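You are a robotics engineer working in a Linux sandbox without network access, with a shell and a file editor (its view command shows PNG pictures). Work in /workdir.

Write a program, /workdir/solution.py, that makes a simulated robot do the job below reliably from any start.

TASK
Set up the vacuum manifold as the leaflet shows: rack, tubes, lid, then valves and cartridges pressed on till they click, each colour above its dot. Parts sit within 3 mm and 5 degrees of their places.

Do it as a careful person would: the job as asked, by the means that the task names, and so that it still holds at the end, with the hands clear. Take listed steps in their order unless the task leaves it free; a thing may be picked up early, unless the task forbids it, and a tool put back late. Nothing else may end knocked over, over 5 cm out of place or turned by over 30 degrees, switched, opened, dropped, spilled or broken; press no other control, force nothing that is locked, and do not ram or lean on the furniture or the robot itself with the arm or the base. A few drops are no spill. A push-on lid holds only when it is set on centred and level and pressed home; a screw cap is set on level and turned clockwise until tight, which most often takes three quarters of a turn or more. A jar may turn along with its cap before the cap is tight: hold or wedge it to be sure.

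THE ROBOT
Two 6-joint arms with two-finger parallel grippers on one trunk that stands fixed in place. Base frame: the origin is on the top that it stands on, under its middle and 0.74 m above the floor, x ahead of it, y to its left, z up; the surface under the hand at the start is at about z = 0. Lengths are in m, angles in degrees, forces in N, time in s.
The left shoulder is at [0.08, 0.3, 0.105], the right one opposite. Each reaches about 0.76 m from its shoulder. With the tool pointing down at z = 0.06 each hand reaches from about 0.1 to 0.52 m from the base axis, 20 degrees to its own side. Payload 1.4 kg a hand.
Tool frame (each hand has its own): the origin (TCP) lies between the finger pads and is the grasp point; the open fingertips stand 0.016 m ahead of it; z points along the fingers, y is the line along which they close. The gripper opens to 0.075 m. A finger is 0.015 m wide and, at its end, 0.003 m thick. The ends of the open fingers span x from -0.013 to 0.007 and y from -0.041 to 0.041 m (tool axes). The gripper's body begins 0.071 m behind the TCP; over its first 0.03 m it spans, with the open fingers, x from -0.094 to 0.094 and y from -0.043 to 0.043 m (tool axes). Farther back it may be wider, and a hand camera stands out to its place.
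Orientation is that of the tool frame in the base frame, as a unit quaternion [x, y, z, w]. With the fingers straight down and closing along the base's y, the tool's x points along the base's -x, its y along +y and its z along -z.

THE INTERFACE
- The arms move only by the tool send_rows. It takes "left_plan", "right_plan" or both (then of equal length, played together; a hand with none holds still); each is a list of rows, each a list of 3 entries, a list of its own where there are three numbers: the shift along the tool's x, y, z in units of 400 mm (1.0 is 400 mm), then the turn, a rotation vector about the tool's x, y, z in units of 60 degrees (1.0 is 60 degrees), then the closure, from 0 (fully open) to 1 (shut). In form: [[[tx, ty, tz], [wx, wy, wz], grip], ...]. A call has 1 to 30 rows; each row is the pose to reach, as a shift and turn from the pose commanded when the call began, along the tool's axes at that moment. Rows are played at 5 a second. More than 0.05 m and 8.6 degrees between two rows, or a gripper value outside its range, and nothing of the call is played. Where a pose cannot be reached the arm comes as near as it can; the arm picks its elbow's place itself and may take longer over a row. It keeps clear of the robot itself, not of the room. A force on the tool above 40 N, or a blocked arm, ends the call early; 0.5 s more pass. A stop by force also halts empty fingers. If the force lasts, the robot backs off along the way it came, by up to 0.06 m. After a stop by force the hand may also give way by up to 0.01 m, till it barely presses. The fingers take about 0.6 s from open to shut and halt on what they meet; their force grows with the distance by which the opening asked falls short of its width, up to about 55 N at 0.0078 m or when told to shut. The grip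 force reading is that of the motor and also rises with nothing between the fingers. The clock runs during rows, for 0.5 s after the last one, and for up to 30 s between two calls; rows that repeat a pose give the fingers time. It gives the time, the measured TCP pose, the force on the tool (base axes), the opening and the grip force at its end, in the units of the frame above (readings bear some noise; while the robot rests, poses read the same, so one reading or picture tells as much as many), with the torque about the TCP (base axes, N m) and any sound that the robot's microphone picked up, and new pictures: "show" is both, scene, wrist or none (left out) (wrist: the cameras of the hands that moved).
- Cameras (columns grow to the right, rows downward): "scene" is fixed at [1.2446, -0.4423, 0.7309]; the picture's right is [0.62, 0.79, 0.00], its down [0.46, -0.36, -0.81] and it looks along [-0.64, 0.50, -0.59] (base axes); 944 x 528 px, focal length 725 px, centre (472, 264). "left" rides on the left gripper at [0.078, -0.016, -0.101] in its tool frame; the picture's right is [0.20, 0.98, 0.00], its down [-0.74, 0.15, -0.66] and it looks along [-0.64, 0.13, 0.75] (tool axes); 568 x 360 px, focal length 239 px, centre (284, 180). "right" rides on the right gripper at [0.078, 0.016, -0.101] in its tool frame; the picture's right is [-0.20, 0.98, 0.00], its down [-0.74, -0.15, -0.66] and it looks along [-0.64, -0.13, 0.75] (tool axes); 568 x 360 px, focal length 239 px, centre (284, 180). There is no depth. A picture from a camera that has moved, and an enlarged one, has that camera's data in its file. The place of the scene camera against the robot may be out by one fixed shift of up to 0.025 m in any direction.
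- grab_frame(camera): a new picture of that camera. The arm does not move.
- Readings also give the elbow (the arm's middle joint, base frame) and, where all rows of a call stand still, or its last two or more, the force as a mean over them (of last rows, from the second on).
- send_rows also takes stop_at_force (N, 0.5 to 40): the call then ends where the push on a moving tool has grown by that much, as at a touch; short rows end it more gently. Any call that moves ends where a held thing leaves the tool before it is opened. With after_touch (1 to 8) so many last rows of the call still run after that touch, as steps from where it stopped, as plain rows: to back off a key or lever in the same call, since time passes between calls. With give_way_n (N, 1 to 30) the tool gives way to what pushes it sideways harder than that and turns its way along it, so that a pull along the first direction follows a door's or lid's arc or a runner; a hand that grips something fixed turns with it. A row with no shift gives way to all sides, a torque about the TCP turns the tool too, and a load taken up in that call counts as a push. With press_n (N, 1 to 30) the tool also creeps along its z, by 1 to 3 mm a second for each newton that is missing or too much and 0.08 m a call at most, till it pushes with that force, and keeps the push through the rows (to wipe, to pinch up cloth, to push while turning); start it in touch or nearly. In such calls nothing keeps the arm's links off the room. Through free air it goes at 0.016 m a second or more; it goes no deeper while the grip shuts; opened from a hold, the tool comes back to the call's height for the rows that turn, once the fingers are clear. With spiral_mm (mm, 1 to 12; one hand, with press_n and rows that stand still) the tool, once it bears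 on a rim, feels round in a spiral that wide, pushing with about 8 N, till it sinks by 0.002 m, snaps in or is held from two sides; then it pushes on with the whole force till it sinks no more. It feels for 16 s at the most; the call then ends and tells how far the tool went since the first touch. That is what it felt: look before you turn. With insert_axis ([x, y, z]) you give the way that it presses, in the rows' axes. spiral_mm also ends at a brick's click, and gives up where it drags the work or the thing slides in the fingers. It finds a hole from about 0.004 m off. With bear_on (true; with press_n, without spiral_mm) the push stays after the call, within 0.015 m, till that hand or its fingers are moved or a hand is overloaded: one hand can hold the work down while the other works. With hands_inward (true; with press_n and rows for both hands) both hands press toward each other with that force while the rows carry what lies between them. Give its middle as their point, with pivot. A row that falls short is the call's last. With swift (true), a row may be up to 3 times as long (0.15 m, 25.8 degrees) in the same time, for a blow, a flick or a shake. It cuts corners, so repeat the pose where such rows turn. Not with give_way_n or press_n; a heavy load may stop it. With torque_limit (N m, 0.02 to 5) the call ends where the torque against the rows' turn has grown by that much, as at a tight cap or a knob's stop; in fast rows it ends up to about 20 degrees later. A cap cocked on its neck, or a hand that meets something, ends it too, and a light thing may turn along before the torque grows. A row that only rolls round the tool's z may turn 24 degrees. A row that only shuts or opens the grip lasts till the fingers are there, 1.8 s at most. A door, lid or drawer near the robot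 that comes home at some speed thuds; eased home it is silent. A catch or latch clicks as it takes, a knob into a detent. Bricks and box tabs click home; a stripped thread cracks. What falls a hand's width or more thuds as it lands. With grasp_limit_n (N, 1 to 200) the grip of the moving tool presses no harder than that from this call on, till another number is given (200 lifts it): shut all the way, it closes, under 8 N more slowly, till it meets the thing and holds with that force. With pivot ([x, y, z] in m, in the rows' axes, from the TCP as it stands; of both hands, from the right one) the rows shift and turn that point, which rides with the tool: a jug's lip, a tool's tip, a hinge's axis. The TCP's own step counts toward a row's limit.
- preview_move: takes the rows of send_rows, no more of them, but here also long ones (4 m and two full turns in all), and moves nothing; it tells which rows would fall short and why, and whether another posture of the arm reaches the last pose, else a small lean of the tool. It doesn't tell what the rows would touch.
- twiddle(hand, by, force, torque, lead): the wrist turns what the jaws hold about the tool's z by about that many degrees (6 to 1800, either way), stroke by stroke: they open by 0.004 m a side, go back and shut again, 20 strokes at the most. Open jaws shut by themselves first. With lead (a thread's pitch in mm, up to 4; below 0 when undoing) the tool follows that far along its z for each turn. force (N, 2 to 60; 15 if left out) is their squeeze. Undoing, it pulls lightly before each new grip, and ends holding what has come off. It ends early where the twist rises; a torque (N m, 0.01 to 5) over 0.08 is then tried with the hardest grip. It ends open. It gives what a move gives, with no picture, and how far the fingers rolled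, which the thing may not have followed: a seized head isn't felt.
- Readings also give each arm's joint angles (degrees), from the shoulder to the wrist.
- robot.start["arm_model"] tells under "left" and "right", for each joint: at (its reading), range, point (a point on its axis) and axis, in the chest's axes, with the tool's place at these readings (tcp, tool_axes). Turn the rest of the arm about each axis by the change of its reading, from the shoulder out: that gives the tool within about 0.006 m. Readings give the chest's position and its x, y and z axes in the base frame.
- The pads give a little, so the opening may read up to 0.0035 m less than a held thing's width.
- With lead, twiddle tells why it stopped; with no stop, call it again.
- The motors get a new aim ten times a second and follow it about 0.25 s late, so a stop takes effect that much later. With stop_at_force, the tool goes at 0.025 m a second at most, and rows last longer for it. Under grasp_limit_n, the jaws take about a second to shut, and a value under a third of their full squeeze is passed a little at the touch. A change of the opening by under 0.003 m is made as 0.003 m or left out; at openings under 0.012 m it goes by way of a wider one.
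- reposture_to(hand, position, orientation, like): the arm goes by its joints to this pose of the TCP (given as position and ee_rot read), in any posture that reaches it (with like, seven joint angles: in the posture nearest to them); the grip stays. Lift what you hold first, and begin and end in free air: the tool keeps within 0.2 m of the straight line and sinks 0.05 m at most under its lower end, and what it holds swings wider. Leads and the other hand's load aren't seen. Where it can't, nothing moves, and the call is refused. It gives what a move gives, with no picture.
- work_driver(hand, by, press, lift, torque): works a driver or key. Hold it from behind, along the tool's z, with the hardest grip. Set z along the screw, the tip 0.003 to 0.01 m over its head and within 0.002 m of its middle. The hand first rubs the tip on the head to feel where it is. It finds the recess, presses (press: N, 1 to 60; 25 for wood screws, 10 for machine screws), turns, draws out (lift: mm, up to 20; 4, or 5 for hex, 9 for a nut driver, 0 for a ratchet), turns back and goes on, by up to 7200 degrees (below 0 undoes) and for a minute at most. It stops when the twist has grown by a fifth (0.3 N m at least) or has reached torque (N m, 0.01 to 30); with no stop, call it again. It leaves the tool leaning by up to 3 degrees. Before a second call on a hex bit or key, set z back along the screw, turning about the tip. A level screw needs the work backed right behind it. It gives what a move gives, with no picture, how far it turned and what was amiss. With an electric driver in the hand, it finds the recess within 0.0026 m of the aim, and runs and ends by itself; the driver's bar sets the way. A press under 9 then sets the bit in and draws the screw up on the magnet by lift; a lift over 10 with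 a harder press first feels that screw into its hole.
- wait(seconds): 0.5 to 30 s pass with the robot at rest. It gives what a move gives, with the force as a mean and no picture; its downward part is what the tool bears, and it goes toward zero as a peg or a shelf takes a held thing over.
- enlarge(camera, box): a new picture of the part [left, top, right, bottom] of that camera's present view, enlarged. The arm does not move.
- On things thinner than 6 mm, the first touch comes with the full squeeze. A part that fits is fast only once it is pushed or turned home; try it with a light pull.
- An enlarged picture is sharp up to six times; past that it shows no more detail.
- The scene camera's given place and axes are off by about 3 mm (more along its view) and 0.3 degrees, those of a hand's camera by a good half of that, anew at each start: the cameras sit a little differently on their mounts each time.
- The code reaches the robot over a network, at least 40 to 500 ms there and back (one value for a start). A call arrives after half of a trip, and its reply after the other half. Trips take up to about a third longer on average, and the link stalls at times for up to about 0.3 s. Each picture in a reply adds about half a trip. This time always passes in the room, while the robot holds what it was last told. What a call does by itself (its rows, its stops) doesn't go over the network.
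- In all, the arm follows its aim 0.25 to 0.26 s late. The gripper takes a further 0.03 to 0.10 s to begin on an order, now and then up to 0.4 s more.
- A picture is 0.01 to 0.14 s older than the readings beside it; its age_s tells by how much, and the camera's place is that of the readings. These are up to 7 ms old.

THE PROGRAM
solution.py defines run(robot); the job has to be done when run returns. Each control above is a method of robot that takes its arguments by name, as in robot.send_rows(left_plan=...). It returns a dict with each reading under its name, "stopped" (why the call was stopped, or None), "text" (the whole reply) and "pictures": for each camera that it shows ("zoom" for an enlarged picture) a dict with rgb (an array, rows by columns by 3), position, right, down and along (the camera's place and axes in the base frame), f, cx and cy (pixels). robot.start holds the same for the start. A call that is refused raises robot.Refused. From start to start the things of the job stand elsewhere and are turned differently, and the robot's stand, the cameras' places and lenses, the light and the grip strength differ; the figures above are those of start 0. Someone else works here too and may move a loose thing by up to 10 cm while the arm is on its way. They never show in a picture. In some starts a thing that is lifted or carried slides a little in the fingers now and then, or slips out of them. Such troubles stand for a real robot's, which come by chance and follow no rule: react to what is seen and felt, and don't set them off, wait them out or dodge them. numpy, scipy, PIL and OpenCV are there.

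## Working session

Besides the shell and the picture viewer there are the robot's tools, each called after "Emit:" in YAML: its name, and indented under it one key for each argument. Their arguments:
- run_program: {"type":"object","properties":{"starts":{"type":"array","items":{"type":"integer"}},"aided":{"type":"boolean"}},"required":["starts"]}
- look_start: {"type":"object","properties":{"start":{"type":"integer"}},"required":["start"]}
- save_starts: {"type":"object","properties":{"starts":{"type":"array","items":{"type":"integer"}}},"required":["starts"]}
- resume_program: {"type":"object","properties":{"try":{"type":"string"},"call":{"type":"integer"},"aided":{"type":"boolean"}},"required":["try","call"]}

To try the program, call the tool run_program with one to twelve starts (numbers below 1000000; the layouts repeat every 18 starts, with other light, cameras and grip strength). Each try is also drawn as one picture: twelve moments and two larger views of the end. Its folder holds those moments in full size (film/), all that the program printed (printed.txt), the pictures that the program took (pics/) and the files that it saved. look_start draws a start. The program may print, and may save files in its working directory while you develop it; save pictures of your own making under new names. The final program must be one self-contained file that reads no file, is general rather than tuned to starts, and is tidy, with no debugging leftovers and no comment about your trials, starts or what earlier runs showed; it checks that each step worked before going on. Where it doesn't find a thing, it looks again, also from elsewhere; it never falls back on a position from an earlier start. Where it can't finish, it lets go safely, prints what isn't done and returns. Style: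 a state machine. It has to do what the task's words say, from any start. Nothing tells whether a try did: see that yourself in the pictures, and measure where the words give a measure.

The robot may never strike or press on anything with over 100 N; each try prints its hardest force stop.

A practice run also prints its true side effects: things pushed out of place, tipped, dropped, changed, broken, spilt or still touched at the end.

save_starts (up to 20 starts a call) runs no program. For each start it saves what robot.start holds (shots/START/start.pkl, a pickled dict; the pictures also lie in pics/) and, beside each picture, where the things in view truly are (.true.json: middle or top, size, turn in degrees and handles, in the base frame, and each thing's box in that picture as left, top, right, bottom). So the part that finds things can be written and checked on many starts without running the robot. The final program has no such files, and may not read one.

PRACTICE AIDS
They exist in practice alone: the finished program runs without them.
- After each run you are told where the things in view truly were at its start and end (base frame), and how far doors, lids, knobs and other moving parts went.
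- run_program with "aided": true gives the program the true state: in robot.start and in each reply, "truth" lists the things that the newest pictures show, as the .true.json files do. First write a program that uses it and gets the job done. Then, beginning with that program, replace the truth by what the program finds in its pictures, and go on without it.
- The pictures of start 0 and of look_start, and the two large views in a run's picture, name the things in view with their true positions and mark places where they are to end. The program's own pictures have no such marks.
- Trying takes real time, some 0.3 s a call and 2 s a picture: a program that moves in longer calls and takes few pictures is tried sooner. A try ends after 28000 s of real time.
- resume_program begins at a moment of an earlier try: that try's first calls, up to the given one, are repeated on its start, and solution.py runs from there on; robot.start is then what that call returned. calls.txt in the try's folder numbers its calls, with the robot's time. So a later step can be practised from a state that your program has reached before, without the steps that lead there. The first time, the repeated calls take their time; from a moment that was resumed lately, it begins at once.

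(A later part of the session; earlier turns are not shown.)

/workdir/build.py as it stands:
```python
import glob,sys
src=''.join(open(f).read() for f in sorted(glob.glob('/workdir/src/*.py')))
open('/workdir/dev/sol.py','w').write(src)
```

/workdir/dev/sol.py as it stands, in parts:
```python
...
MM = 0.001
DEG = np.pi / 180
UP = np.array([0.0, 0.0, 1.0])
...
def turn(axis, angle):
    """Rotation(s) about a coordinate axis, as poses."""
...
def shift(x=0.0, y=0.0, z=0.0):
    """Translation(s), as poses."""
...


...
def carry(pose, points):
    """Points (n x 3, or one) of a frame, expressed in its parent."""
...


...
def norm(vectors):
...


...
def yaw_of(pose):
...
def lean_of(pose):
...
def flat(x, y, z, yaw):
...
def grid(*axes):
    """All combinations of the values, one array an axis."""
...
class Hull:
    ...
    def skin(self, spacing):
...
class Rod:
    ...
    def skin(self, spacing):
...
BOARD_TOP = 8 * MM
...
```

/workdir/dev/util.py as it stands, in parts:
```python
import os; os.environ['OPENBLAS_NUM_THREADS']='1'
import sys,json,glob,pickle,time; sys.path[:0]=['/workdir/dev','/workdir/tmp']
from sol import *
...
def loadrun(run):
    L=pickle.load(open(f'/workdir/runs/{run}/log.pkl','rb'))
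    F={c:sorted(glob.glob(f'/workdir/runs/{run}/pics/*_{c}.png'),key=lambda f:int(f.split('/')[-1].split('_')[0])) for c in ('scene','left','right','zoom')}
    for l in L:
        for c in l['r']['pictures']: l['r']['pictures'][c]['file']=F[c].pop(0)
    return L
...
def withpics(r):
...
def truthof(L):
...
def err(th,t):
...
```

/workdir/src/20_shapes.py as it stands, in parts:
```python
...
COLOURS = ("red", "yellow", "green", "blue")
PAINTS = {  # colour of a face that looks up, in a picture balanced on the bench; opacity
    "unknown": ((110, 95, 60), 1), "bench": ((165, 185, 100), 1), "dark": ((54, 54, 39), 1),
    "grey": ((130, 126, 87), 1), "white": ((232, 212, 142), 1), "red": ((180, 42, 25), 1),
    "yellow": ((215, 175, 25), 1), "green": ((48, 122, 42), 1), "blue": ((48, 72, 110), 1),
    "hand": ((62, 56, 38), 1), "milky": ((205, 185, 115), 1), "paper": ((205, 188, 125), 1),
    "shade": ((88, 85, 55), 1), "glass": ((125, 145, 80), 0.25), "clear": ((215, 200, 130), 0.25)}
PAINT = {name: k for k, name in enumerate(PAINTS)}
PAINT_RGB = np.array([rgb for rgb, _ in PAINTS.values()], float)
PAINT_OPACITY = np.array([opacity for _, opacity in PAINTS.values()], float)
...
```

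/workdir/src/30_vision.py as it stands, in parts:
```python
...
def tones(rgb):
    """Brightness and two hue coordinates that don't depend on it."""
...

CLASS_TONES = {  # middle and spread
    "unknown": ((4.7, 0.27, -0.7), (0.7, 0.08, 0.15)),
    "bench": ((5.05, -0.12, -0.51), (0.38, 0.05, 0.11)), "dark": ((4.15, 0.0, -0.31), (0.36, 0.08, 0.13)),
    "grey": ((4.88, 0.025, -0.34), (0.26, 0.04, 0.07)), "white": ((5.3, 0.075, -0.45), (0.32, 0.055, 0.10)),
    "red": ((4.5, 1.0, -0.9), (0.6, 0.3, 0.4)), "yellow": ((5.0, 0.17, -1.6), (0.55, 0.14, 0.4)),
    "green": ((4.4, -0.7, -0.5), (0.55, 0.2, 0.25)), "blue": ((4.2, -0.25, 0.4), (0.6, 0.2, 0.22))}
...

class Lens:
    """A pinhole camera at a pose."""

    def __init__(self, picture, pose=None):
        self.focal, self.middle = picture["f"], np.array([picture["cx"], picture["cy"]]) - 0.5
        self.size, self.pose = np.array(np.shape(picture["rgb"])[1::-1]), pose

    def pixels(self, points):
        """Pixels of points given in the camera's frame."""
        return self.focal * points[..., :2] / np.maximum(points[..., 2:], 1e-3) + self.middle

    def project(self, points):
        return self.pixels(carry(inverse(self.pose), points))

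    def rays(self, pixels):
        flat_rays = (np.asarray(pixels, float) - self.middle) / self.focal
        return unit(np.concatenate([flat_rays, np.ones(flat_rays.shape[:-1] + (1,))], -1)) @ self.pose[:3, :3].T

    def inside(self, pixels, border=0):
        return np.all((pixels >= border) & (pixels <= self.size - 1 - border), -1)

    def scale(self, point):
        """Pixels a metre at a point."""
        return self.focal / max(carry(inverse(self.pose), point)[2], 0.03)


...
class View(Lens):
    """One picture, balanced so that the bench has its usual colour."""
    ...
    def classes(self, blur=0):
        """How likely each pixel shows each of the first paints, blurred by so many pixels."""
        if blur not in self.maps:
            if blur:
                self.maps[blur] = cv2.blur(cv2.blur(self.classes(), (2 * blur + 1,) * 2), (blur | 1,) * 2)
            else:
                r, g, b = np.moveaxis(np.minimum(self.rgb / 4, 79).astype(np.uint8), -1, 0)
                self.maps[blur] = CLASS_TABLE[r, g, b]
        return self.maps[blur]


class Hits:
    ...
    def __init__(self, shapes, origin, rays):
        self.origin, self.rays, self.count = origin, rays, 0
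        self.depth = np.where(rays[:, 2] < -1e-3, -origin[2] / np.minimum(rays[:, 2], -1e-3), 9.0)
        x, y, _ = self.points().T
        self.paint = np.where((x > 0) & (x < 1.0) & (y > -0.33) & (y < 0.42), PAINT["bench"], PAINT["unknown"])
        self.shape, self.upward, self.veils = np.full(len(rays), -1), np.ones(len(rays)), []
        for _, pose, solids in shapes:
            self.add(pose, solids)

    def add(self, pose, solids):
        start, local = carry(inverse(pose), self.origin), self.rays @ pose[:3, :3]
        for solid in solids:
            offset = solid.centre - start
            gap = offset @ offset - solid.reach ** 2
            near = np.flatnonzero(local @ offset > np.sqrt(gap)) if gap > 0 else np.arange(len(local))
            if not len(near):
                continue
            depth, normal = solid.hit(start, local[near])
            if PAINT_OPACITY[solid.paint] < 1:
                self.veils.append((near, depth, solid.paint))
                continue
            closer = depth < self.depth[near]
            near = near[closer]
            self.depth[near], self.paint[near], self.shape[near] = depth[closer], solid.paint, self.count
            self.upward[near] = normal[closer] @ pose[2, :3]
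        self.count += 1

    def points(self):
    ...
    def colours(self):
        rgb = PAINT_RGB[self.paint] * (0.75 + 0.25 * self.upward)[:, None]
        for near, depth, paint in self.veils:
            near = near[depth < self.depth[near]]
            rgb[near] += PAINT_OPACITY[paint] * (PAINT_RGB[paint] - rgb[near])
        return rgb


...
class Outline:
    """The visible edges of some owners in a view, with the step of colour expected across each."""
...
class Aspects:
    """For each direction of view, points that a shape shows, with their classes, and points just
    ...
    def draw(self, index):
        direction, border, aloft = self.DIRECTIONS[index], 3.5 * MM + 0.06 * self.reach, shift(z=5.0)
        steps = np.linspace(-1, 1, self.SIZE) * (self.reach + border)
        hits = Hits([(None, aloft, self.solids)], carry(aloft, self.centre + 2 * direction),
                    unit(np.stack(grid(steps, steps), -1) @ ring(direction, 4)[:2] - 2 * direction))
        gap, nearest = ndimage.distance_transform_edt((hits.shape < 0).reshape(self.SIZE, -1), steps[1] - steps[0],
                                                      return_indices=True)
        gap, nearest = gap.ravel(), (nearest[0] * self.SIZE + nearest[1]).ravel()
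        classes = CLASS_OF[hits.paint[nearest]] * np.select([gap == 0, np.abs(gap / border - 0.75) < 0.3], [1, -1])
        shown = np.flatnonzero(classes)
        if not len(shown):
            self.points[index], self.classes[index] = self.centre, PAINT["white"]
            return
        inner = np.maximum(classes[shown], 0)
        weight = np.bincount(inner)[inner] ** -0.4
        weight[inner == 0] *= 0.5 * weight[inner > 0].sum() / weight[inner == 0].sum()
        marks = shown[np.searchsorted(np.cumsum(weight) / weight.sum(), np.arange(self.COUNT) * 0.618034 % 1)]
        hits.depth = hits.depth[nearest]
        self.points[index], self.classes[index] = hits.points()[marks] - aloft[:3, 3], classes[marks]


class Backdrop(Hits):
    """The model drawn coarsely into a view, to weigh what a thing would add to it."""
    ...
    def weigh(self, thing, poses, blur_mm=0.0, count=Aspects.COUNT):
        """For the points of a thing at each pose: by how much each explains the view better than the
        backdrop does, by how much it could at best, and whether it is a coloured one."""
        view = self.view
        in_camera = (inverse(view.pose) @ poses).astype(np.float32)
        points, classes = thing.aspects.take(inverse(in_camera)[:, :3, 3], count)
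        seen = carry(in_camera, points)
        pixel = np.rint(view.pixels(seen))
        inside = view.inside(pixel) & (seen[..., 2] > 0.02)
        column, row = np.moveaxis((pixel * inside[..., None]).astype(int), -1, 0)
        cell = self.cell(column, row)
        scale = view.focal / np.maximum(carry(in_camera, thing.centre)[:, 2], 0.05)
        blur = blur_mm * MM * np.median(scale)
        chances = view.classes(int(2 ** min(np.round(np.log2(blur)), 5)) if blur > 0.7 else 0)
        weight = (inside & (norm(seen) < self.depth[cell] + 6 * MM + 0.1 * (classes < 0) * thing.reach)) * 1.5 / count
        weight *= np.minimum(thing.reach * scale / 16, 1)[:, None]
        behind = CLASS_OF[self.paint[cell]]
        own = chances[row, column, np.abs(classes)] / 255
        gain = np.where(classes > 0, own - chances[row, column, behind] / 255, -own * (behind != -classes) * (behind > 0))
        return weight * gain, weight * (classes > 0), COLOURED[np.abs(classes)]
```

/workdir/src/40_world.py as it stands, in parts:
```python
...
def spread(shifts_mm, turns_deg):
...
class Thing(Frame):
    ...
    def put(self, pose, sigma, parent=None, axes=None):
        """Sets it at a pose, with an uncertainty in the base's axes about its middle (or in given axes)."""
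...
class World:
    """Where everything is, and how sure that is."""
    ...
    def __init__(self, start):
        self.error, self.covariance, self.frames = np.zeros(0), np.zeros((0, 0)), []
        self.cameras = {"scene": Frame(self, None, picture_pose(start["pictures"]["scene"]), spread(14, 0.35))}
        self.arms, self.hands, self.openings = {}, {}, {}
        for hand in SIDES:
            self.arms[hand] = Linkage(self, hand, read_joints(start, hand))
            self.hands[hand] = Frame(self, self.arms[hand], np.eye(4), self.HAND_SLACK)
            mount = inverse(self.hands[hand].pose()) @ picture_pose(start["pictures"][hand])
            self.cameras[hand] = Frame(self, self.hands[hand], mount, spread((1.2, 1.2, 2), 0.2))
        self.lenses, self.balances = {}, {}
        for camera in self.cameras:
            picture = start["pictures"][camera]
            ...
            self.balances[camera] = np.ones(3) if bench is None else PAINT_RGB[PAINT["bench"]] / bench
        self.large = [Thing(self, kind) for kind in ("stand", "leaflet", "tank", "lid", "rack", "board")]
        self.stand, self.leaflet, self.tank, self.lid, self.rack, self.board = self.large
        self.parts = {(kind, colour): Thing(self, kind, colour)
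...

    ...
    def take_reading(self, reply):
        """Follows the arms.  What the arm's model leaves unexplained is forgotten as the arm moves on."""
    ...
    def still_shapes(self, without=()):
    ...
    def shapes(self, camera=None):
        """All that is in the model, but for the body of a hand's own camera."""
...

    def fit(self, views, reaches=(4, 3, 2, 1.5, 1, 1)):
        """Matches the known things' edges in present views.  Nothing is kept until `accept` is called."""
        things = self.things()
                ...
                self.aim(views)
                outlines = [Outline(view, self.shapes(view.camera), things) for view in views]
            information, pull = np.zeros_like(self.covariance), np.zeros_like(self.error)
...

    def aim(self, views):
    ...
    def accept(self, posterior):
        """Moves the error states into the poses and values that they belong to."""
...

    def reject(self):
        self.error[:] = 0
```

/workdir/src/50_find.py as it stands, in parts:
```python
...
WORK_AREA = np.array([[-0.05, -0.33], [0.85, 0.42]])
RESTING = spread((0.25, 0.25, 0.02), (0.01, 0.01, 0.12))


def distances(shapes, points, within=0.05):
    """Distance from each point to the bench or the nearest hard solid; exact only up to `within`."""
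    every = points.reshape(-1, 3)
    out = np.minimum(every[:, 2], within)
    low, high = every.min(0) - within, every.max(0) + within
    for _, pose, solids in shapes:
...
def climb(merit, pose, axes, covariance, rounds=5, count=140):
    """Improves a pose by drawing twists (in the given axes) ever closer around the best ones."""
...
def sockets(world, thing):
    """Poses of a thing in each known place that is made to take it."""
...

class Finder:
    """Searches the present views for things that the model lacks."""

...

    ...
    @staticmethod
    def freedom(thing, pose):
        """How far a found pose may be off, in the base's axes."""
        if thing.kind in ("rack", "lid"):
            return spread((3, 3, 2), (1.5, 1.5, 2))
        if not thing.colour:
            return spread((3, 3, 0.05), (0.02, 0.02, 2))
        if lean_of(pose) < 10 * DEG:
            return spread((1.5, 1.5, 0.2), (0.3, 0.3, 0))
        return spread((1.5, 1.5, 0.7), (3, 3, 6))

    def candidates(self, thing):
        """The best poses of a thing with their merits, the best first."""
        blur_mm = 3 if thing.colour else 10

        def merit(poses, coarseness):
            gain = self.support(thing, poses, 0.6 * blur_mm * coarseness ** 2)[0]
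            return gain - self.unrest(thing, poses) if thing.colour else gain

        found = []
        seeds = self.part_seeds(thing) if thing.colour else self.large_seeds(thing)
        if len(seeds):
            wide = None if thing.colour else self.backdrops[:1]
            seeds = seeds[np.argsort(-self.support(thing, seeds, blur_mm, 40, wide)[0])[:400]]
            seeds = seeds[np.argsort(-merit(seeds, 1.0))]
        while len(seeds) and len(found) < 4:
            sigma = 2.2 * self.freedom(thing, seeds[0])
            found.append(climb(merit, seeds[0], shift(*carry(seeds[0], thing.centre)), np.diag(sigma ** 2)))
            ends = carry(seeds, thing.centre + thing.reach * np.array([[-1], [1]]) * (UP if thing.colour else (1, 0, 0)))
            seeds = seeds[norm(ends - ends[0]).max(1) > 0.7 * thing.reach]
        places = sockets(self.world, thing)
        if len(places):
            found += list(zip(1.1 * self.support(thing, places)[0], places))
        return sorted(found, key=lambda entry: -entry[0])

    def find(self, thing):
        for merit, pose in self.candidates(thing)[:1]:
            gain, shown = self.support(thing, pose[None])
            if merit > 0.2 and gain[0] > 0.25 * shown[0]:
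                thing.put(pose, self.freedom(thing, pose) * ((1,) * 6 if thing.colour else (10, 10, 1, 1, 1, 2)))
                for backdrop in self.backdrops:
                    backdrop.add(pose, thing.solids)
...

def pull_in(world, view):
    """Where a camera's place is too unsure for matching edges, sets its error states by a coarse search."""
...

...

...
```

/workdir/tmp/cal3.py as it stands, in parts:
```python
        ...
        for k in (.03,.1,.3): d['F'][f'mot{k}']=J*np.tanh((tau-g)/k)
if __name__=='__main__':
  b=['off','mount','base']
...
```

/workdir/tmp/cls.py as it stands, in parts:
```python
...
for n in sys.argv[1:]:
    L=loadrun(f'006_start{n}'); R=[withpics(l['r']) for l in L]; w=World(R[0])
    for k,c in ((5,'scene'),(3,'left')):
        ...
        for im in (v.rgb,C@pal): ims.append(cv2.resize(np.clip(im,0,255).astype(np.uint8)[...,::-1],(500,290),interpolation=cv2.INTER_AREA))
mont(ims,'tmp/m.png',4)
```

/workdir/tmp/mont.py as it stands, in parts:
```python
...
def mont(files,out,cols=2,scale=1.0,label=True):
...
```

```bash
cd /workdir && sed -i '/pickle.dump/d' tmp/col.py && python3 tmp/col.py
```

```text
runs/006_start18 [2861. 3280.] runs/006_start18 [3478. 3857.] [0.   0.01] [893. 160.] -3.0
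runs/006_start20 [2626. 3091.] runs/006_start20 [2901. 3357.] [0.01 0.01] [893. 160.] -3.0
runs/006_start22 [2905. 3410.] runs/006_start22 [3275. 3613.] [0.01 0.01] [893. 160.] -3.0
runs/006_start23 [2803. 3182.] runs/006_start23 [3400. 3791.] [0.   0.01] [893. 160.] -3.0
runs/006_start25 [2564. 2964.] runs/006_start25 [3212. 3671.] [0.   0.01] [793. 160.] -3.0
runs/006_start26 [2947. 3293.] runs/006_start26 [3208. 3626.] [0.   0.02] [893. 160.] -3.0
runs/006_start27 [2726. 3193.] runs/006_start27 [2755. 3089.] [0.   0.01] [893. 160.] -3.0
runs/006_start28 [3301. 3772.] runs/006_start28 [3343. 3810.] [0.   0.01] [893. 160.] -3.0
runs/006_start29 [2571. 3133.] runs/006_start29 [3104. 3472.] [0.   0.01] [893. 160.] -3.0
runs/006_start30 [3052. 3473.] runs/006_start30 [3210. 3688.] [0.   0.01] [893. 160.] -3.0
runs/006_start32 [2860. 3343.] runs/006_start32 [3260. 3757.] [0.   0.01] [893. 160.] -3.0
runs/006_start35 [2779. 3187.] runs/006_start35 [2940. 3388.] [0.01 0.01] [893. 160.] -3.0
unknown 0 0.7 30423 [98. 90. 49.] [ 3.96  4.68  5.3  -0.11  0.13  0.2  -0.78 -0.56 -0.42]
unknown 0 -2 6521 [84. 90. 49.] [ 3.85  4.61  5.14 -0.17  0.01  0.09 -0.56 -0.46 -0.35]
unknown 1 -2 90 [80. 81. 45.] [ 4.38  4.56  4.84 -0.07 -0.01  0.04 -0.58 -0.48 -0.42]
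bench 0 0.7 34986 [157. 176.  94.] [ 4.97  5.19  5.31 -0.12 -0.1  -0.09 -0.54 -0.51 -0.47]
bench 1 0.7 1476 [131. 153.  82.] [ 4.86  5.05  5.18 -0.17 -0.15 -0.12 -0.51 -0.48 -0.45]
bench 2 0.7 545 [123. 145.  78.] [ 4.85  4.99  5.13 -0.17 -0.15 -0.12 -0.5  -0.47 -0.45]
dark 0 0.7 20042 [50. 50. 35.] [ 3.87  4.16  4.44 -0.04 -0.01  0.07 -0.41 -0.24 -0.2 ]
dark 0 -2 1294 [35. 37. 20.] [ 3.62  3.91  4.18 -0.1  -0.05  0.04 -0.53 -0.41 -0.26]
dark 1 0.7 8971 [81. 83. 48.] [ 4.37  4.56  4.69 -0.07 -0.02  0.03 -0.47 -0.43 -0.38]
dark 1 -2 96 [70. 71. 42.] [ 4.24  4.43  4.59 -0.06 -0.04 -0.   -0.46 -0.4  -0.36]
dark 2 0.7 1547 [86. 88. 52.] [ 4.47  4.61  4.76 -0.07 -0.02  0.01 -0.48 -0.43 -0.39]
grey 0 0.7 26545 [135. 131.  90.] [ 4.82  4.99  5.07  0.02  0.03  0.04 -0.4  -0.35 -0.32]
grey 1 0.7 215 [130. 132.  86.] [ 4.88  4.98  5.05 -0.03 -0.02 -0.   -0.4  -0.38 -0.36]
white 0 0.7 17399 [212. 196. 128.] [ 5.09  5.39  5.58  0.05  0.08  0.1  -0.48 -0.44 -0.39]
white 0 -2 4455 [160. 150.  92.] [ 4.96  5.13  5.33  0.01  0.07  0.1  -0.52 -0.46 -0.42]
white 1 0.7 798 [141. 142.  90.] [ 4.84  5.05  5.21 -0.02 -0.    0.02 -0.44 -0.41 -0.39]
white 1 -2 387 [93. 91. 50.] [ 4.51  4.66  4.99 -0.03  0.    0.04 -0.54 -0.48 -0.41]
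white 2 0.7 189 [132. 137.  85.] [ 4.84  5.    5.18 -0.06 -0.03  0.   -0.44 -0.41 -0.39]
white 2 -2 738 [101. 105.  59.] [ 4.6   4.76  4.96 -0.11 -0.06 -0.01 -0.52 -0.47 -0.41]
red 0 0.7 1875 [124.  35.  18.] [ 3.66  4.4   4.85  0.65  1.07  1.4  -1.05 -0.91 -0.71]
red 0 -2 2134 [128.  34.  14.] [ 4.24  4.41  4.66  0.57  1.08  1.25 -1.17 -1.06 -0.78]
red 2 -2 140 [101.  95.  53.] [ 4.56  4.72  4.8   0.02  0.06  0.09 -0.55 -0.49 -0.46]
yellow 0 0.7 3584 [179. 145.  18.] [ 4.31  5.16  5.47  0.15  0.2   0.28 -1.97 -1.64 -1.22]
yellow 0 -2 3072 [159. 132.   6.] [ 4.88  5.07  5.22  0.12  0.18  0.21 -2.37 -2.04 -1.32]
yellow 1 -2 94 [94. 84. 31.] [ 4.49  4.63  5.07  0.04  0.08  0.11 -0.9  -0.83 -0.74]
yellow 2 -2 80 [111. 117.  58.] [ 4.61  4.85  4.92 -0.05 -0.04  0.02 -0.62 -0.59 -0.53]
green 0 0.7 3614 [40. 97. 34.] [ 3.46  4.35  4.69 -1.02 -0.75 -0.48 -0.58 -0.49 -0.42]
green 0 -2 3054 [31. 93. 28.] [ 4.1   4.25  4.47 -0.97 -0.84 -0.52 -0.6  -0.52 -0.46]
green 2 -2 121 [ 92. 107.  58.] [ 4.49  4.73  4.79 -0.14 -0.12 -0.04 -0.52 -0.45 -0.43]
blue 0 0.7 2198 [39. 55. 73.] [ 3.25  4.1   4.61 -0.42 -0.24 -0.08  0.07  0.39  0.64]
blue 0 -2 2163 [33. 56. 75.] [ 3.87  4.05  4.37 -0.46 -0.38 -0.17  0.05  0.43  0.56]
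blue 1 -2 128 [62. 62. 43.] [ 4.19  4.33  5.65 -0.07 -0.03  0.   -0.35 -0.26 -0.15]
blue 2 -2 80 [88. 94. 62.] [ 4.46  4.65  4.76 -0.08 -0.06 -0.   -0.4  -0.32 -0.28]
hand 0 0.7 1599 [57. 51. 31.] [ 3.71  4.22  4.74 -0.1   0.07  0.12 -0.51 -0.39 -0.3 ]
hand 0 -2 31134 [54. 49. 30.] [ 3.77  4.18  4.51 -0.01  0.07  0.12 -0.51 -0.39 -0.31]
milky 0 -2 2096 [136. 123.  71.] [ 4.8   4.97  5.08  0.03  0.08  0.11 -0.6  -0.49 -0.45]
paper 0 0.7 92 [120. 112.  52.] [ 3.3   4.87  5.4   0.06  0.15  0.21 -0.75 -0.44 -0.37]
paper 0 -2 23188 [172. 165. 105.] [ 4.74  5.2   5.38  0.01  0.06  0.11 -0.53 -0.43 -0.39]
shade 0 -2 20755 [57. 55. 36.] [ 3.91  4.25  4.62 -0.    0.02  0.05 -0.44 -0.34 -0.3 ]
shade 1 -2 739 [90. 91. 56.] [ 4.55  4.65  4.78 -0.05 -0.01  0.02 -0.42 -0.39 -0.37]
shade 2 -2 287 [101. 106.  63.] [ 4.67  4.76  4.84 -0.08 -0.03 -0.01 -0.47 -0.42 -0.38]
```

```bash
cd /workdir && python3 - <<'E'
s=open('src/30_vision.py').read()
a=s.index('CLASS_TONES ='); b=s.index('class Lens')
s=s[:a]+'''CLASS_TONES = {  # middle and spread in the open, and the same behind glass
    "unknown": ((4.70, 0.27, -0.70), (0.70, 0.080, 0.15), (5.80, 0.00, 0.00), (0.20, 0.200, 0.30)),
    "bench": ((5.05, -0.12, -0.51), (0.38, 0.050, 0.11), (4.98, -0.15, -0.48), (0.25, 0.040, 0.07)),
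    "dark": ((4.15, 0.00, -0.31), (0.36, 0.080, 0.13), (4.55, -0.03, -0.42), (0.22, 0.055, 0.07)),
    "grey": ((4.92, 0.03, -0.35), (0.24, 0.040, 0.07), (4.95, -0.02, -0.38), (0.13, 0.030, 0.04)),
    "white": ((5.30, 0.08, -0.45), (0.32, 0.055, 0.10), (5.10, -0.01, -0.44), (0.26, 0.050, 0.07)),
    "red": ((4.45, 1.00, -0.95), (0.60, 0.300, 0.40), (4.75, 0.33, -0.62), (0.35, 0.140, 0.14)),
    "yellow": ((5.05, 0.18, -1.70), (0.55, 0.120, 0.42), (5.00, 0.06, -1.05), (0.35, 0.070, 0.22)),
    "green": ((4.35, -0.75, -0.50), (0.55, 0.210, 0.25), (4.65, -0.40, -0.45), (0.30, 0.095, 0.12)),
    "blue": ((4.10, -0.28, 0.40), (0.60, 0.200, 0.22), (4.55, -0.14, -0.02), (0.35, 0.100, 0.13))}
CLASS_OF = np.array([PAINT[{"hand": "dark", "shade": "dark", "milky": "white", "paper": "white"}.get(name, name)]
                     for name in PAINTS])
VEILED = len(CLASS_TONES)
COLOURED = np.isin(2 * list(CLASS_TONES), COLOURS)


def class_table(column):
    """For each colour, in steps of three, how likely it shows each class (0 to 255)."""
    tone = tones(np.stack(grid(*[np.arange(100) * 3 + 1.5] * 3), -1))
    odds = [np.exp(-0.5 * norm((tone - np.float32(row[column])) / np.float32(row[column + 1])) ** 2)
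            for row in CLASS_TONES.values()]
    odds[0] += 0.005
    chance = np.stack(odds, -1) / sum(odds)[:, None]
    chance[:, 0] = 0.5 * (1 - chance[:, COLOURED[:VEILED]].sum(1))
    return (255 * chance).astype(np.uint8).reshape(100, 100, 100, -1)


CLASS_TABLE = np.concatenate([class_table(0), class_table(2)], -1)


'''+s[b:]
s=s.replace('np.minimum(self.rgb / 4, 79)','np.minimum(self.rgb / 3, 99)').replace("shows each of the first paints, blurred","shows each class, blurred")
s=s.replace('''        self.shape, self.upward, self.veils = np.full(len(rays), -1), np.ones(len(rays)), []
''','''        self.shape, self.upward = np.full(len(rays), -1), np.ones(len(rays))
        self.veils = {PAINT[name]: np.full(len(rays), np.inf) for name in ("clear", "glass")}
''')
s=s.replace('''            if PAINT_OPACITY[solid.paint] < 1:
                self.veils.append((near, depth, solid.paint))
''','''            if solid.paint in self.veils:
                np.minimum.at(self.veils[solid.paint], near, depth)
''')
s=s.replace('''        for near, depth, paint in self.veils:
            near = near[depth < self.depth[near]]
            rgb[near] += PAINT_OPACITY[paint] * (PAINT_RGB[paint] - rgb[near])
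        return rgb
''','''        for paint, depth in self.veils.items():
            rgb += (depth < self.depth)[:, None] * PAINT_OPACITY[paint] * (PAINT_RGB[paint] - rgb)
        return rgb

    def classes(self):
        return (CLASS_OF[self.paint] + VEILED * (self.veils[PAINT["glass"]] < self.depth)) * (self.paint > 0)
''')
s=s.replace("classes = CLASS_OF[hits.paint[nearest]] * np.select","classes = hits.classes()[nearest] * np.select")
s=s.replace('''        behind = CLASS_OF[self.paint[cell]]
        own = chances[row, column, np.abs(classes)] / 255
        gain = np.where(classes > 0, own - chances[row, column, behind] / 255, -own * (behind != -classes) * (behind > 0))
        return weight * gain, weight * (classes > 0), COLOURED[np.abs(classes)]
''','''        behind, kind = self.classes()[cell], np.abs(classes)
        kind = np.where(self.veils[PAINT["glass"]][cell] < depth, kind % VEILED + VEILED, kind)
        own = chances[row, column, kind] / 255
        gain = np.where(classes > 0, own - chances[row, column, behind] / 255, -own * (behind != kind) * (behind > 0))
        return weight * gain, weight * (classes > 0), COLOURED[kind]
''')
s=s.replace('''        weight = (inside & (norm(seen) < self''','''        depth = norm(seen)
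        weight = (inside & (depth < self''')
open('src/30_vision.py','w').write(s)
s=open('src/20_shapes.py').read()
s=s.replace('"glass": ((125, 145, 80), 0.25)','"glass": ((112, 125, 68), 0.45)').replace('"shade": ((88, 85, 55), 1)','"shade": ((80, 77, 50), 1)').replace('"grey": ((130, 126, 87), 1)','"grey": ((135, 131, 90), 1)').replace('"white": ((232, 212, 142), 1)','"white": ((222, 204, 132), 1)')
s=s.replace('"red": ((180, 42, 25), 1)','"red": ((170, 42, 20), 1)').replace('"yellow": ((215, 175, 25), 1)','"yellow": ((210, 174, 14), 1)').replace('"green": ((48, 122, 42), 1)','"green": ((44, 120, 38), 1)').replace('"blue": ((48, 72, 110), 1)','"blue": ((44, 72, 98), 1)').replace('"milky": ((205, 185, 115), 1)','"milky": ((188, 170, 100), 1)')
open('src/20_shapes.py','w').write(s)
s=open('src/40_world.py').read()
s=s.replace('''("stand", "leaflet", "tank", "lid", "rack", "board")]
        self.stand, self.leaflet, self.tank, self.lid, self.rack, self.board''','''("stand", "leaflet", "lid", "rack", "tank", "board")]
        self.stand, self.leaflet, self.lid, self.rack, self.tank, self.board''')
open('src/40_world.py','w').write(s)
E
python3 build.py; python3 tmp/det1.py; python3 tmp/lay.py 4 12 | cut -c1-600
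```

```text
18 sta 0.59/0.49 lea 0.37/0.26 [886. 193.] -5 lid 0.79/0.60 rac 0.69/0.53 tan 0.46/0.34 boa 0.24/0.20
20 sta 0.65/0.54 lea 0.45/0.33 [910. 118.] -4 lid 0.79/0.58 rac 0.84/0.79 tan 0.62/0.28 boa 0.51/0.48
22 sta 0.49/0.36 lea 0.35/0.26 [863. 178.] -2 lid 0.68/0.58 rac 0.71/0.47 BAD[-19.   5.  -7.]-1 tan 0.61/0.27 boa 0.30/0.27
23 sta 0.59/0.57 lea 0.49/0.42 [883. 167.] -2 lid 0.73/0.56 rac 0.80/0.69 tan 0.64/0.30 boa 0.40/0.31
25 sta 0.60/0.45 lea 0.51/0.31 [811. 144.] -4 lid 0.69/0.53 rac 0.68/0.52 tan 0.54/0.27 boa 0.28/0.21 BAD[ 0. 65. -0.]0
26 sta 0.59/0.46 lea 0.36/0.28 [850. 167.] 5 lid 0.40/0.38 BAD[  28. -151.   -9.]-176 rac 0.32/0.29 BAD[-49. 125.  -2.]-60 tan 0.61/0.53 boa 0.05/0.04 MISS
27 sta 0.73/0.60 lea 0.33/0.23 [846. 178.] -3 lid 0.87/0.64 rac 0.76/0.65 tan 0.39/0.26 boa 0.35/0.25
28 sta 0.59/0.49 lea 0.51/0.41 [892. 112.] 3 lid 0.75/0.60 rac 0.81/0.75 tan 0.56/0.34 boa 0.44/0.34
29 sta 0.64/0.46 lea 0.44/0.31 [892. 195.] -4 lid 0.65/0.55 rac 0.63/0.52 BAD[-15.  10.  -9.]-1 tan 0.42/0.41 boa 0.39/0.38 BAD[-5. 69.  0.]-0
30 sta 0.62/0.52 lea 0.46/0.33 [860. 136.] 1 lid 0.48/0.47 BAD[   8. -128.    1.]176 rac 0.46/0.46 BAD[-34. 116.   5.]-5 tan 0.49/0.42 boa 0.12/0.06 MISS
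32 sta 0.64/0.52 lea 0.46/0.34 [885. 130.] -4 lid 0.66/0.53 BAD[-13.  14. -15.]-1 rac 0.82/0.64 tan 0.45/0.10 boa 0.16/0.14 MISS
35 sta 0.70/0.60 lea 0.41/0.32 [885. 172.] -7 lid 0.77/0.61 rac 0.88/0.62 tan 0.31/0.23 BAD[-39. 177.  -0.]-121 boa 0.14/0.08 MISS
4 16 TANK(605,26,62 y11) RACK(550,172,57 y0) LID(220,289,27 y-67) rT(316,82,58 y0) rV(270,-67,23 y104) rC(455,85,9 y-13 t87) yV(351,-9,23 y-126) yC(235,-11,21 y91 t77) gV(306,-85,15 y-51) gC(249,51,17 y86 t88) bV(159,43,15 y37) bC(375,-128,9 y-33 t87) BOARD(550,240,4 y0)
12 16 TANK(590,-49,62 y175) RACK(550,172,57 y0) LID(550,295,35 y0) rT(316,82,58 y0) rV(216,-105,15 y-24) rC(609,74,9 y20 t87) yV(369,-7,23 y-45) yC(264,20,45 y0) gV(265,-116,8 y1 t90) gC(280,44,17 y91 t88) bV(168,76,15 y-131) bC(389,152,9 y-111 t87) BOARD(550,240,4 y0)
```

```bash
cd /workdir && python3 - <<'E'
s=open('src/30_vision.py').read()
s=s.replace('''        """For the points of a thing at each pose: by how much each explains the view better than the
        backdrop does, by how much it could at best, and whether it is a coloured one."""''','''        """For the points of a thing at each pose: what speaks for it there, what speaks against it,
        how much could speak for it at best, and whether it is a coloured one."""''')
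s=s.replace('''        gain = np.where(classes > 0, own - chances[row, column, behind] / 255, -own * (behind != kind) * (behind > 0))
        return weight * gain, weight * (classes > 0), COLOURED[kind]
''','''        against = np.where(classes > 0, chances[row, column, behind] / 255, own * (behind != kind) * (behind > 0))
        return weight * own * (classes > 0), weight * against, weight * (classes > 0), COLOURED[kind]
''')
open('src/30_vision.py','w').write(s)
s=open('src/40_world.py').read()
s=s.replace('''    def fit(self, views, reaches=(4, 3, 2, 1.5, 1, 1)):
        """Matches the known things' edges in present views.''','''    def fit(self, views, reaches=(4, 3, 2, 1.5, 1, 1), only=None):
        """Matches the known things' edges in present views.''')
s=s.replace("Outline(view, self.shapes(view.camera), things)","Outline(view, self.shapes(view.camera), only or things)")
open('src/40_world.py','w').write(s)
s=open('src/50_find.py').read()
a=s.index('class Finder:'); b=s.index('def pull_in')
s=s[:a]+'''def freedom(thing, pose):
    """How far a pose from a search may be off, in the base's axes."""
    if thing.kind in ("rack", "lid"):
        return spread((3, 3, 1.5), (1.2, 1.2, 2))
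    if not thing.colour:
        return spread((3, 3, 0), (0, 0, 2))
    if np.abs(lean_of(pose) - np.array(STEADY_LEANS[thing.kind])).min() < 1e-4:
        return spread((1.5, 1.5, 0), (0, 0, 6 * np.sin(lean_of(pose))))
    return spread(1.5, (4, 4, 6))


class Finder:
    """Searches the present views for things that the model lacks."""

    def __init__(self, world, views):
        self.world, self.views = world, views
        self.backdrops = [Backdrop(view, world.shapes(view.camera)) for view in views]

    def evidence(self, thing, poses, blur_mm=0.0, count=Aspects.COUNT):
        """Sums for, against and at best (first axis), over plain and coloured points (second axis)."""
        sums = np.zeros((3, 2, len(poses)))
        for backdrop in self.backdrops:
            for part in np.array_split(np.arange(len(poses)), len(poses) * count // 100000 + 1):
                *terms, coloured = backdrop.weigh(thing, poses[part], blur_mm, count)
                sums[:, :, part] += [[(term * ~coloured).sum(1), (term * coloured).sum(1)] for term in terms]
        return sums

    def support(self, thing, poses, blur_mm=0.0, count=Aspects.COUNT):
        """By how much the thing would explain the views better, and by how much it could at best."""
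        pro, against, shown = self.evidence(thing, poses, blur_mm, count)
        gain = pro - against
        if thing.kind in ("cartridge", "lid"):
            return np.minimum(gain.sum(0), 0.15 * gain.sum(0) + 4 * gain.min(0)), shown.sum(0)
        return gain.sum(0), shown.sum(0)

    def unrest(self, thing, poses):
        """A penalty for poses in which a thing would float, or sink into something."""
        gap = distances(self.world.still_shapes([thing]), carry(poses, thing.skin[::len(thing.skin) // 30]), 0.02).min(1)
        return np.maximum(np.abs(gap) / MM - 1.5 if thing.colour else -gap / MM - 5, 0) * 0.08

    @staticmethod
    def large_seeds(thing):
        low, high = WORK_AREA + (((0.7, 0.3), (0.2, -0.1)) if thing.kind == "leaflet" else ((0.2, 0.1), (-0.05, -0.03)))
        span = {"rack": np.pi, "board": np.pi / 2, "leaflet": np.pi / 3}.get(thing.kind, 2 * np.pi)
        x, y, yaw = grid(np.arange(low[0], high[0], 0.02), np.arange(low[1], high[1], 0.02),
                         np.arange(-span / 2, span / 2, 15 * DEG))
        return flat(x, y, BOARD_TOP / 2 if thing.kind in ("rack", "lid") else 0.0, yaw)

    def part_seeds(self, thing, count=1500):
        """Standing and lying poses that put a part's coloured band on pixels that nothing explains."""
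        random, paint, seeds = np.random.default_rng(2), PAINT[thing.colour], [np.zeros((0, 4, 4))]
        for backdrop in self.backdrops:
            view, behind = backdrop.view, backdrop.points()
            explained = ndimage.binary_dilation((backdrop.paint == paint).reshape(-1, backdrop.rows)).ravel()
            row, column = np.nonzero(view.classes(1)[..., paint::VEILED].max(-1) > 150)
            cell = backdrop.cell(column, row)
            veiled = backdrop.classes()[cell] >= VEILED
            free = ~explained[cell] & in_work_area(behind[cell]) & (veiled | (view.classes(1)[row, column, paint] > 150))
            if free.sum() < 6:
                continue
            pick = random.choice(np.flatnonzero(free), count)
            rays = view.rays(np.column_stack([column[pick], row[pick]]))
            leans = random.choice(3 * STEADY_LEANS[thing.kind][thing.kind != "valve":] + PROPPED_LEANS, count)
            poses = turn(2, random.uniform(0, 2 * np.pi, count)) @ turn(1, leans)
            ground = np.choose(random.integers(3, size=count), [0, BOARD_TOP, behind[cell[pick], 2]])
            band = carry(poses, thing.solids[0].centre)
            height = ground - carry(poses, thing.skin)[..., 2].min(1) + band[:, 2]
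            eye = view.pose[:3, 3]
            poses[:, :3, 3] = eye + rays * ((height - eye[2]) / np.minimum(rays[:, 2], -0.05))[:, None] - band
            seeds.append(poses[in_work_area(poses[:, :3, 3])])
        return np.concatenate(seeds)

    def candidates(self, thing):
        """The best poses of a thing with their merits, the best first."""
        blur_mm = 3 if thing.colour else 10

        def merit(poses, coarseness):
            return self.support(thing, poses, 0.6 * blur_mm * coarseness ** 2, 120)[0] - self.unrest(thing, poses)

        places = sockets(self.world, thing)
        gain, shown = self.support(thing, places) if len(places) else np.zeros((2, 0))
        found = list(zip(1.15 * gain, places))
        if not ((gain > 0.6 * shown) & (gain > 0.4)).any():
            seeds = self.part_seeds(thing) if thing.colour else self.large_seeds(thing)
            if len(seeds):
                seeds = seeds[np.argsort(-self.support(thing, seeds, blur_mm, 45)[0])[:400]]
                seeds = seeds[np.argsort(-merit(seeds, 1.0))]
            while len(seeds) and len(found) < len(places) + 4:
                sigma = 2.2 * freedom(thing, seeds[0])
                value, pose = climb(merit, seeds[0], shift(*carry(seeds[0], thing.centre)), np.diag(sigma ** 2))
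                found.append((value * (0.93 if sigma.all() else 1), pose))
                ends = carry(seeds, thing.centre + thing.reach * np.array([[-1], [1]]) * (UP if thing.colour else (1, 0, 0)))
                seeds = seeds[norm((ends - ends[0]) * (1, 1, 5)).max(1) > 0.7 * thing.reach]
        return sorted(found, key=lambda entry: -entry[0])

    def try_out(self, thing, pose):
        """Fits a thing from a pose on.  Gives the filter's result and a merit, which is zero for a poor fit."""
        thing.put(pose, freedom(thing, pose) * (8, 8, 1.5, 1.5, 1.5, 2) + spread(0.15, 0.4 if thing.colour else 0.02))
        posterior, tally = self.world.fit(self.views, (2.5, 1.5, 1, 1) if thing.colour else (7, 5, 3, 2, 1.5, 1), [thing])
        (gain,), (shown,) = self.support(thing, thing.pose()[None])
        share = (tally[thing][0] + 3) / (tally[thing][1] + 5)
        return posterior, gain * (0.5 + share) * (gain > max(0.2, 0.3 * shown) and share > 0.45)

    def find(self, thing):
        candidates, merits = self.candidates(thing), []
        for value, pose in candidates[:3]:
            if value > max(0.15, 0.7 * candidates[0][0]):
                merits.append(self.try_out(thing, pose)[1] * np.sqrt(value))
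                self.world.reject(self.views)
        thing.known = False
        if max(merits, default=0) > 0:
            self.world.accept(self.try_out(thing, candidates[np.argmax(merits)][1])[0])
            for backdrop in self.backdrops:
                backdrop.add(thing.pose(), thing.solids)
        return thing.known


'''+s[b:]
s=s.replace('''RESTING = spread((0.25, 0.25, 0.02), (0.01, 0.01, 0.12))
''','''RESTING = spread((0.25, 0.25, 0.02), (0.01, 0.01, 0.12))
STEADY_LEANS = {"tube": (0.0, 90 * DEG), "valve": (0.0, 90 * DEG, np.pi), "cartridge": (0.0, 87.3 * DEG)}
PROPPED_LEANS = (65 * DEG, 77 * DEG, 101 * DEG)


def in_work_area(points):
    return ((points[..., :2] > WORK_AREA[0]) & (points[..., :2] < WORK_AREA[1])).all(-1)
''')
open('src/50_find.py','w').write(s)
s=open('src/40_world.py').read()
s=s.replace('''    def reject(self):
        self.error[:] = 0
''','''    def reject(self, views):
        self.error[:] = 0
        self.aim(views)
''')
open('src/40_world.py','w').write(s)
E
python3 build.py; cat > tmp/det.py <<'E'
import sys; sys.path.insert(0,'/workdir/dev')
from util import *
def survey(run,verbose=False):
    L=loadrun(run); R=[withpics(l['r']) for l in L]; T=truthof(L); w=World(R[0]); ts=[time.time()]
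    V=lambda r,c,k=None: View(c,r['pictures'][k or c],w.balances[c]); out=[]; s=''
    for k in (3,5):
        w.take_reading(R[k]); views=[V(R[k],c) for c in ('scene','left','right')]; w.aim(views)
        if not w.stand.known: Finder(w,views[:1]).find(w.stand)
        for v in views[1:]: pull_in(w,v)
        p,t=w.fit(views,(6,4,3,2,1.5,1)); w.accept(p); ts.append(time.time())
        f=Finder(w,views)
        for th in w.everything:
            if not th.known:
                if verbose: print(th.name,*['%.2f %s %.0f %.0f;'%(m,(carry(P,th.centre)*1000).round(),lean_of(P)/DEG,yaw_of(P)/DEG) for m,P in f.candidates(th)[:4]])
                f.find(th)
        ts.append(time.time()); s+=str([th.name for th in w.everything if not th.known])
        if verbose: out+=[draw(w,v,944/v.size[0]) for v in views]
    bad=[th.name+' %s %.0f'%(err(th,T[th.name])[0].round(),err(th,T[th.name])[1]) for th in w.everything if th.known and th.name in T and (norm(err(th,T[th.name])[0]-err(w.stand,T['stand'])[0]*[1,1,0])>3.5 or abs(err(th,T[th.name])[1])>5)]
    print(run,np.diff(ts),sum(t.values()),s,err(w.stand,T['stand'])[0].round(),(w.leaflet.pose()[:2,3]*1000).round(),round(yaw_of(w.leaflet.pose())/DEG),bad,flush=True)
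    return out
if __name__=='__main__':
    for n in sys.argv[1:]: out=survey(f'006_start{n}',len(sys.argv)==2)
    if out: mont(out,'tmp/m.png',2)
E
python3 tmp/det.py 18 20 22 23 25 26 & python3 tmp/det.py 27 28 29 30 32 35; wait
```

```text
006_start18 [ 1.13 11.36  0.79  0.71] [1753. 1994.] ['board'][] [3. 1. 0.] [905. 193.] -5 ['yellow valve [4. 1. 0.] 7', 'green valve [3. 1. 0.] -14']
006_start27 [ 1.18 12.3   0.64  2.84] [1803. 2151.] ['leaflet', 'tank', 'yellow tube', 'green tube', 'red cartridge', 'blue cartridge', 'red valve']['blue cartridge'] [-3. -2. -0.] [852. 172.] 1 ['board [-4. 23.  0.] 0', 'red tube [ -83. -183.  -50.] 90', 'blue tube [-96. 158. -50.] 90', 'red valve [ 41. 135.   8.] 0', 'blue valve [ 5.  6. -2.] 48']
006_start20 [ 0.99 12.07  0.7   3.57] [1290. 1664.] ['rack', 'yellow tube', 'green tube', 'red cartridge', 'yellow cartridge', 'green cartridge', 'blue cartridge', 'yellow valve', 'green valve']['red cartridge'] [ 2. -2.  0.] [734. 125.] -13 ['lid [ 3. -4.  7.] 0', 'board [-0.  1. -0.] 1', 'red tube [-152.  -75.  -39.] 104', 'blue tube [-292. -167.   25.] 90', 'blue cartridge [  9. -19.   7.] -24', 'red valve [1. 4. 2.] -38', 'blue valve [-336. -297.  112.] 62']
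006_start28 [ 0.89 12.44  0.75  2.09] [1686. 2248.] ['green tube', 'red cartridge', 'yellow cartridge', 'green cartridge', 'blue cartridge', 'yellow valve']['green tube', 'red cartridge', 'blue cartridge'] [-1. -4.  0.] [919. 109.] 2 ['rack [-0.  1. -0.] 2', 'board [-3.  4. -0.] 0', 'red tube [-182. -262.  -43.] 101', 'yellow tube [ 230. -132.  -39.] 111', 'blue tube [157. -72. -37.] 111', 'red valve [-2. -2. -2.] 21', 'yellow valve [-283.  162.   -1.] -8', 'green valve [-3. -2. -0.] 180']
006_start22 [ 1.13 12.46  0.49  5.32] [ 885. 1155.] ['lid', 'rack', 'tank', 'red tube', 'yellow tube', 'green tube', 'red cartridge', 'green cartridge', 'blue cartridge', 'red valve', 'green valve', 'blue valve']['blue cartridge', 'blue valve'] [-0. -2.  0.] [886. 191.] 0 ['board [ 20. 104.  -0.] 1', 'yellow tube [-9.  1.  0.] 0', 'blue tube [ 119. -200.  -44.] 97', 'red cartridge [-0.  2. -0.] 0']
006_start29 [ 1.06 12.94  0.74  3.23] [1366. 1787.] ['lid', 'yellow tube', 'green tube', 'red cartridge', 'green cartridge', 'green valve', 'blue valve']['red cartridge'] [-5. -5.  0.] [898. 191.] -3 ['rack [-8. -0. -3.] -1', 'board [-6. 86.  0.] -1', 'red tube [128.  54. -50.] 90', 'blue tube [ 242. -214.  -32.] 109', 'blue cartridge [-8. -2. -0.] 0', 'blue valve [-234.  158.    7.] 0']
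006_start23 [ 1.31 13.66  0.61  3.21] [1086. 1362.] ['lid', 'board', 'red tube', 'yellow tube', 'green tube', 'green cartridge', 'blue cartridge']['board', 'red tube', 'green tube', 'green cartridge', 'blue cartridge'] [10.  1.  0.] [732. 162.] 11 ['lid [ 9.  3. -4.] 0', 'yellow tube [14. -0.  0.] 0', 'blue tube [-277. -173.   25.] 90', 'green valve [ 3. -3. -5.] 50', 'blue valve [238.  38.  -7.] 90']
006_start30 [ 1.06 12.63  0.39  6.19] [ 833. 1061.] ['lid', 'rack', 'tank', 'board', 'red tube', 'yellow tube', 'red cartridge', 'yellow cartridge', 'green cartridge', 'blue cartridge', 'red valve', 'blue valve']['board', 'red tube'] [-4. -7. -0.] [705. 143.] -4 ['lid [-11.   2.  11.] 1', 'rack [-8. -3. -4.] 0', 'green tube [-104. -242.  -50.] 90', 'blue tube [-276. -124.   34.] 74', 'red cartridge [-5. -3. -0.] 0', 'green valve [ 14. 231.   6.] -90', 'blue valve [-125.  -71.  125.] 109']
006_start25 [ 1.13 12.06  0.44  5.41] [599. 830.] ['lid', 'tank', 'board', 'red tube', 'green tube', 'blue tube', 'red cartridge', 'yellow cartridge', 'green cartridge', 'red valve', 'yellow valve', 'green valve']['yellow cartridge'] [ 6. -2. -0.] [756. 142.] 0 ['lid [11. -1.  2.] 1', 'rack [14. -2.  7.] 1', 'yellow tube [ 28. -42. -42.] 90', 'green tube [-134.   75.  -50.] 90', 'red cartridge [12. -1.  0.] -1', 'blue cartridge [377. 246.   4.] -8', 'red valve [-7.  2. -5.] 73', 'green valve [-9.  4. -0.] 55', 'blue valve [-256.   -4.   -8.] 70']
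006_start32 [ 1.11 12.49  0.69  5.24] [1079. 1415.] ['rack', 'board', 'red tube', 'yellow tube', 'green tube', 'red cartridge', 'green cartridge', 'blue cartridge', 'red valve', 'green valve', 'blue valve']['board', 'blue cartridge'] [-5. -5.  0.] [680. 129.] -1 ['lid [-6.  5. -0.] 0', 'rack [-7. -2.  3.] 0', 'blue tube [-138. -145.  -50.] 90', 'red valve [-5. -4.  1.] -35']
006_start35 [ 0.95 11.2   0.77  1.02] [1952. 2285.] ['green cartridge', 'blue cartridge']['blue cartridge'] [-1.  1.  0.] [852. 166.] -12 ['blue tube [-100. -187.  -50.] 90', 'yellow valve [-1.  2. -1.] -6']
006_start26 [ 1.37 10.26  0.51  5.05] [1118. 1271.] ['lid', 'rack', 'board', 'blue tube', 'green cartridge', 'blue valve']['rack', 'board', 'green cartridge'] [ 0.  6. -0.] [687. 155.] 9 ['blue cartridge [1. 3. 5.] -17', 'blue valve [-369. -277.   68.] 72']
```

```bash
cd /workdir && sed -i 's/draw(w,v,944\/v.size\[0\]) for v in views/draw(w,v,660\/v.size[0]) for v in views/; s/mont(out,.tmp\/m.png.,2)/mont(out,"tmp\/m.png",3)/' tmp/det.py; python3 tmp/det.py 22 | head -9
```

```text
leaflet 0.40 [886. 278. 137.] 0 -0; 0.37 [709. 271. 138.] 0 16; 0.33 [801. 275. 138.] 0 -31; 0.12 [1011.  238.  138.] 0 -33;
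lid 0.67 [226. 292.  29.] 3 -61; 0.04 [563. 231.  26.] 2 -52; 0.04 [774. 343.  29.] 7 -1; 0.02 [780. 350.  26.] 2 175;
rack 1.05 [544. 180.  52.] 9 4; 0.68 [596. 198.  56.] 9 16; 0.65 [542. 212.  51.] 2 -32; 0.47 [593. 239.  47.] 2 -93;
tank 0.82 [608.  27.  62.] 0 8; 0.72 [564.  21.  62.] 0 -168; 0.37 [555. 257.  62.] 0 -166; 0.36 [602. 267.  62.] 0 14;
board 0.49 [569. 349.   4.] 0 -4; 0.47 [565. 275.   4.] 0 21; 0.43 [571. 297.   4.] 0 -16; 0.42 [582. 302.   4.] 0 -58;
red tube 0.83 [310. -75.  26.] 92 -40; 0.81 [242. -68.  23.] 90 7; 0.75 [240. -70.  16.] 90 8; 0.69 [310. -77.  16.] 90 162;
yellow tube 1.62 [180. -33.  28.] 93 -77; 1.43 [179. -23.  18.] 77 -10; 1.36 [183. -36.  22.] 84 102; 1.06 [214.  81.  58.] 0 0;
green tube 0.76 [270.  47.  16.] 90 174; 0.67 [198.  50.  22.] 99 144; 0.65 [196.  48.  19.] 96 -179; 0.62 [198.  58.   8.] 90 -9;
blue tube 1.37 [ 348. -180.    8.] 90 62; 1.36 [ 351. -182.   13.] 95 -178; 1.32 [ 384. -116.   14.] 98 -7; 1.25 [ 398. -140.   24.] 111 -11;
```

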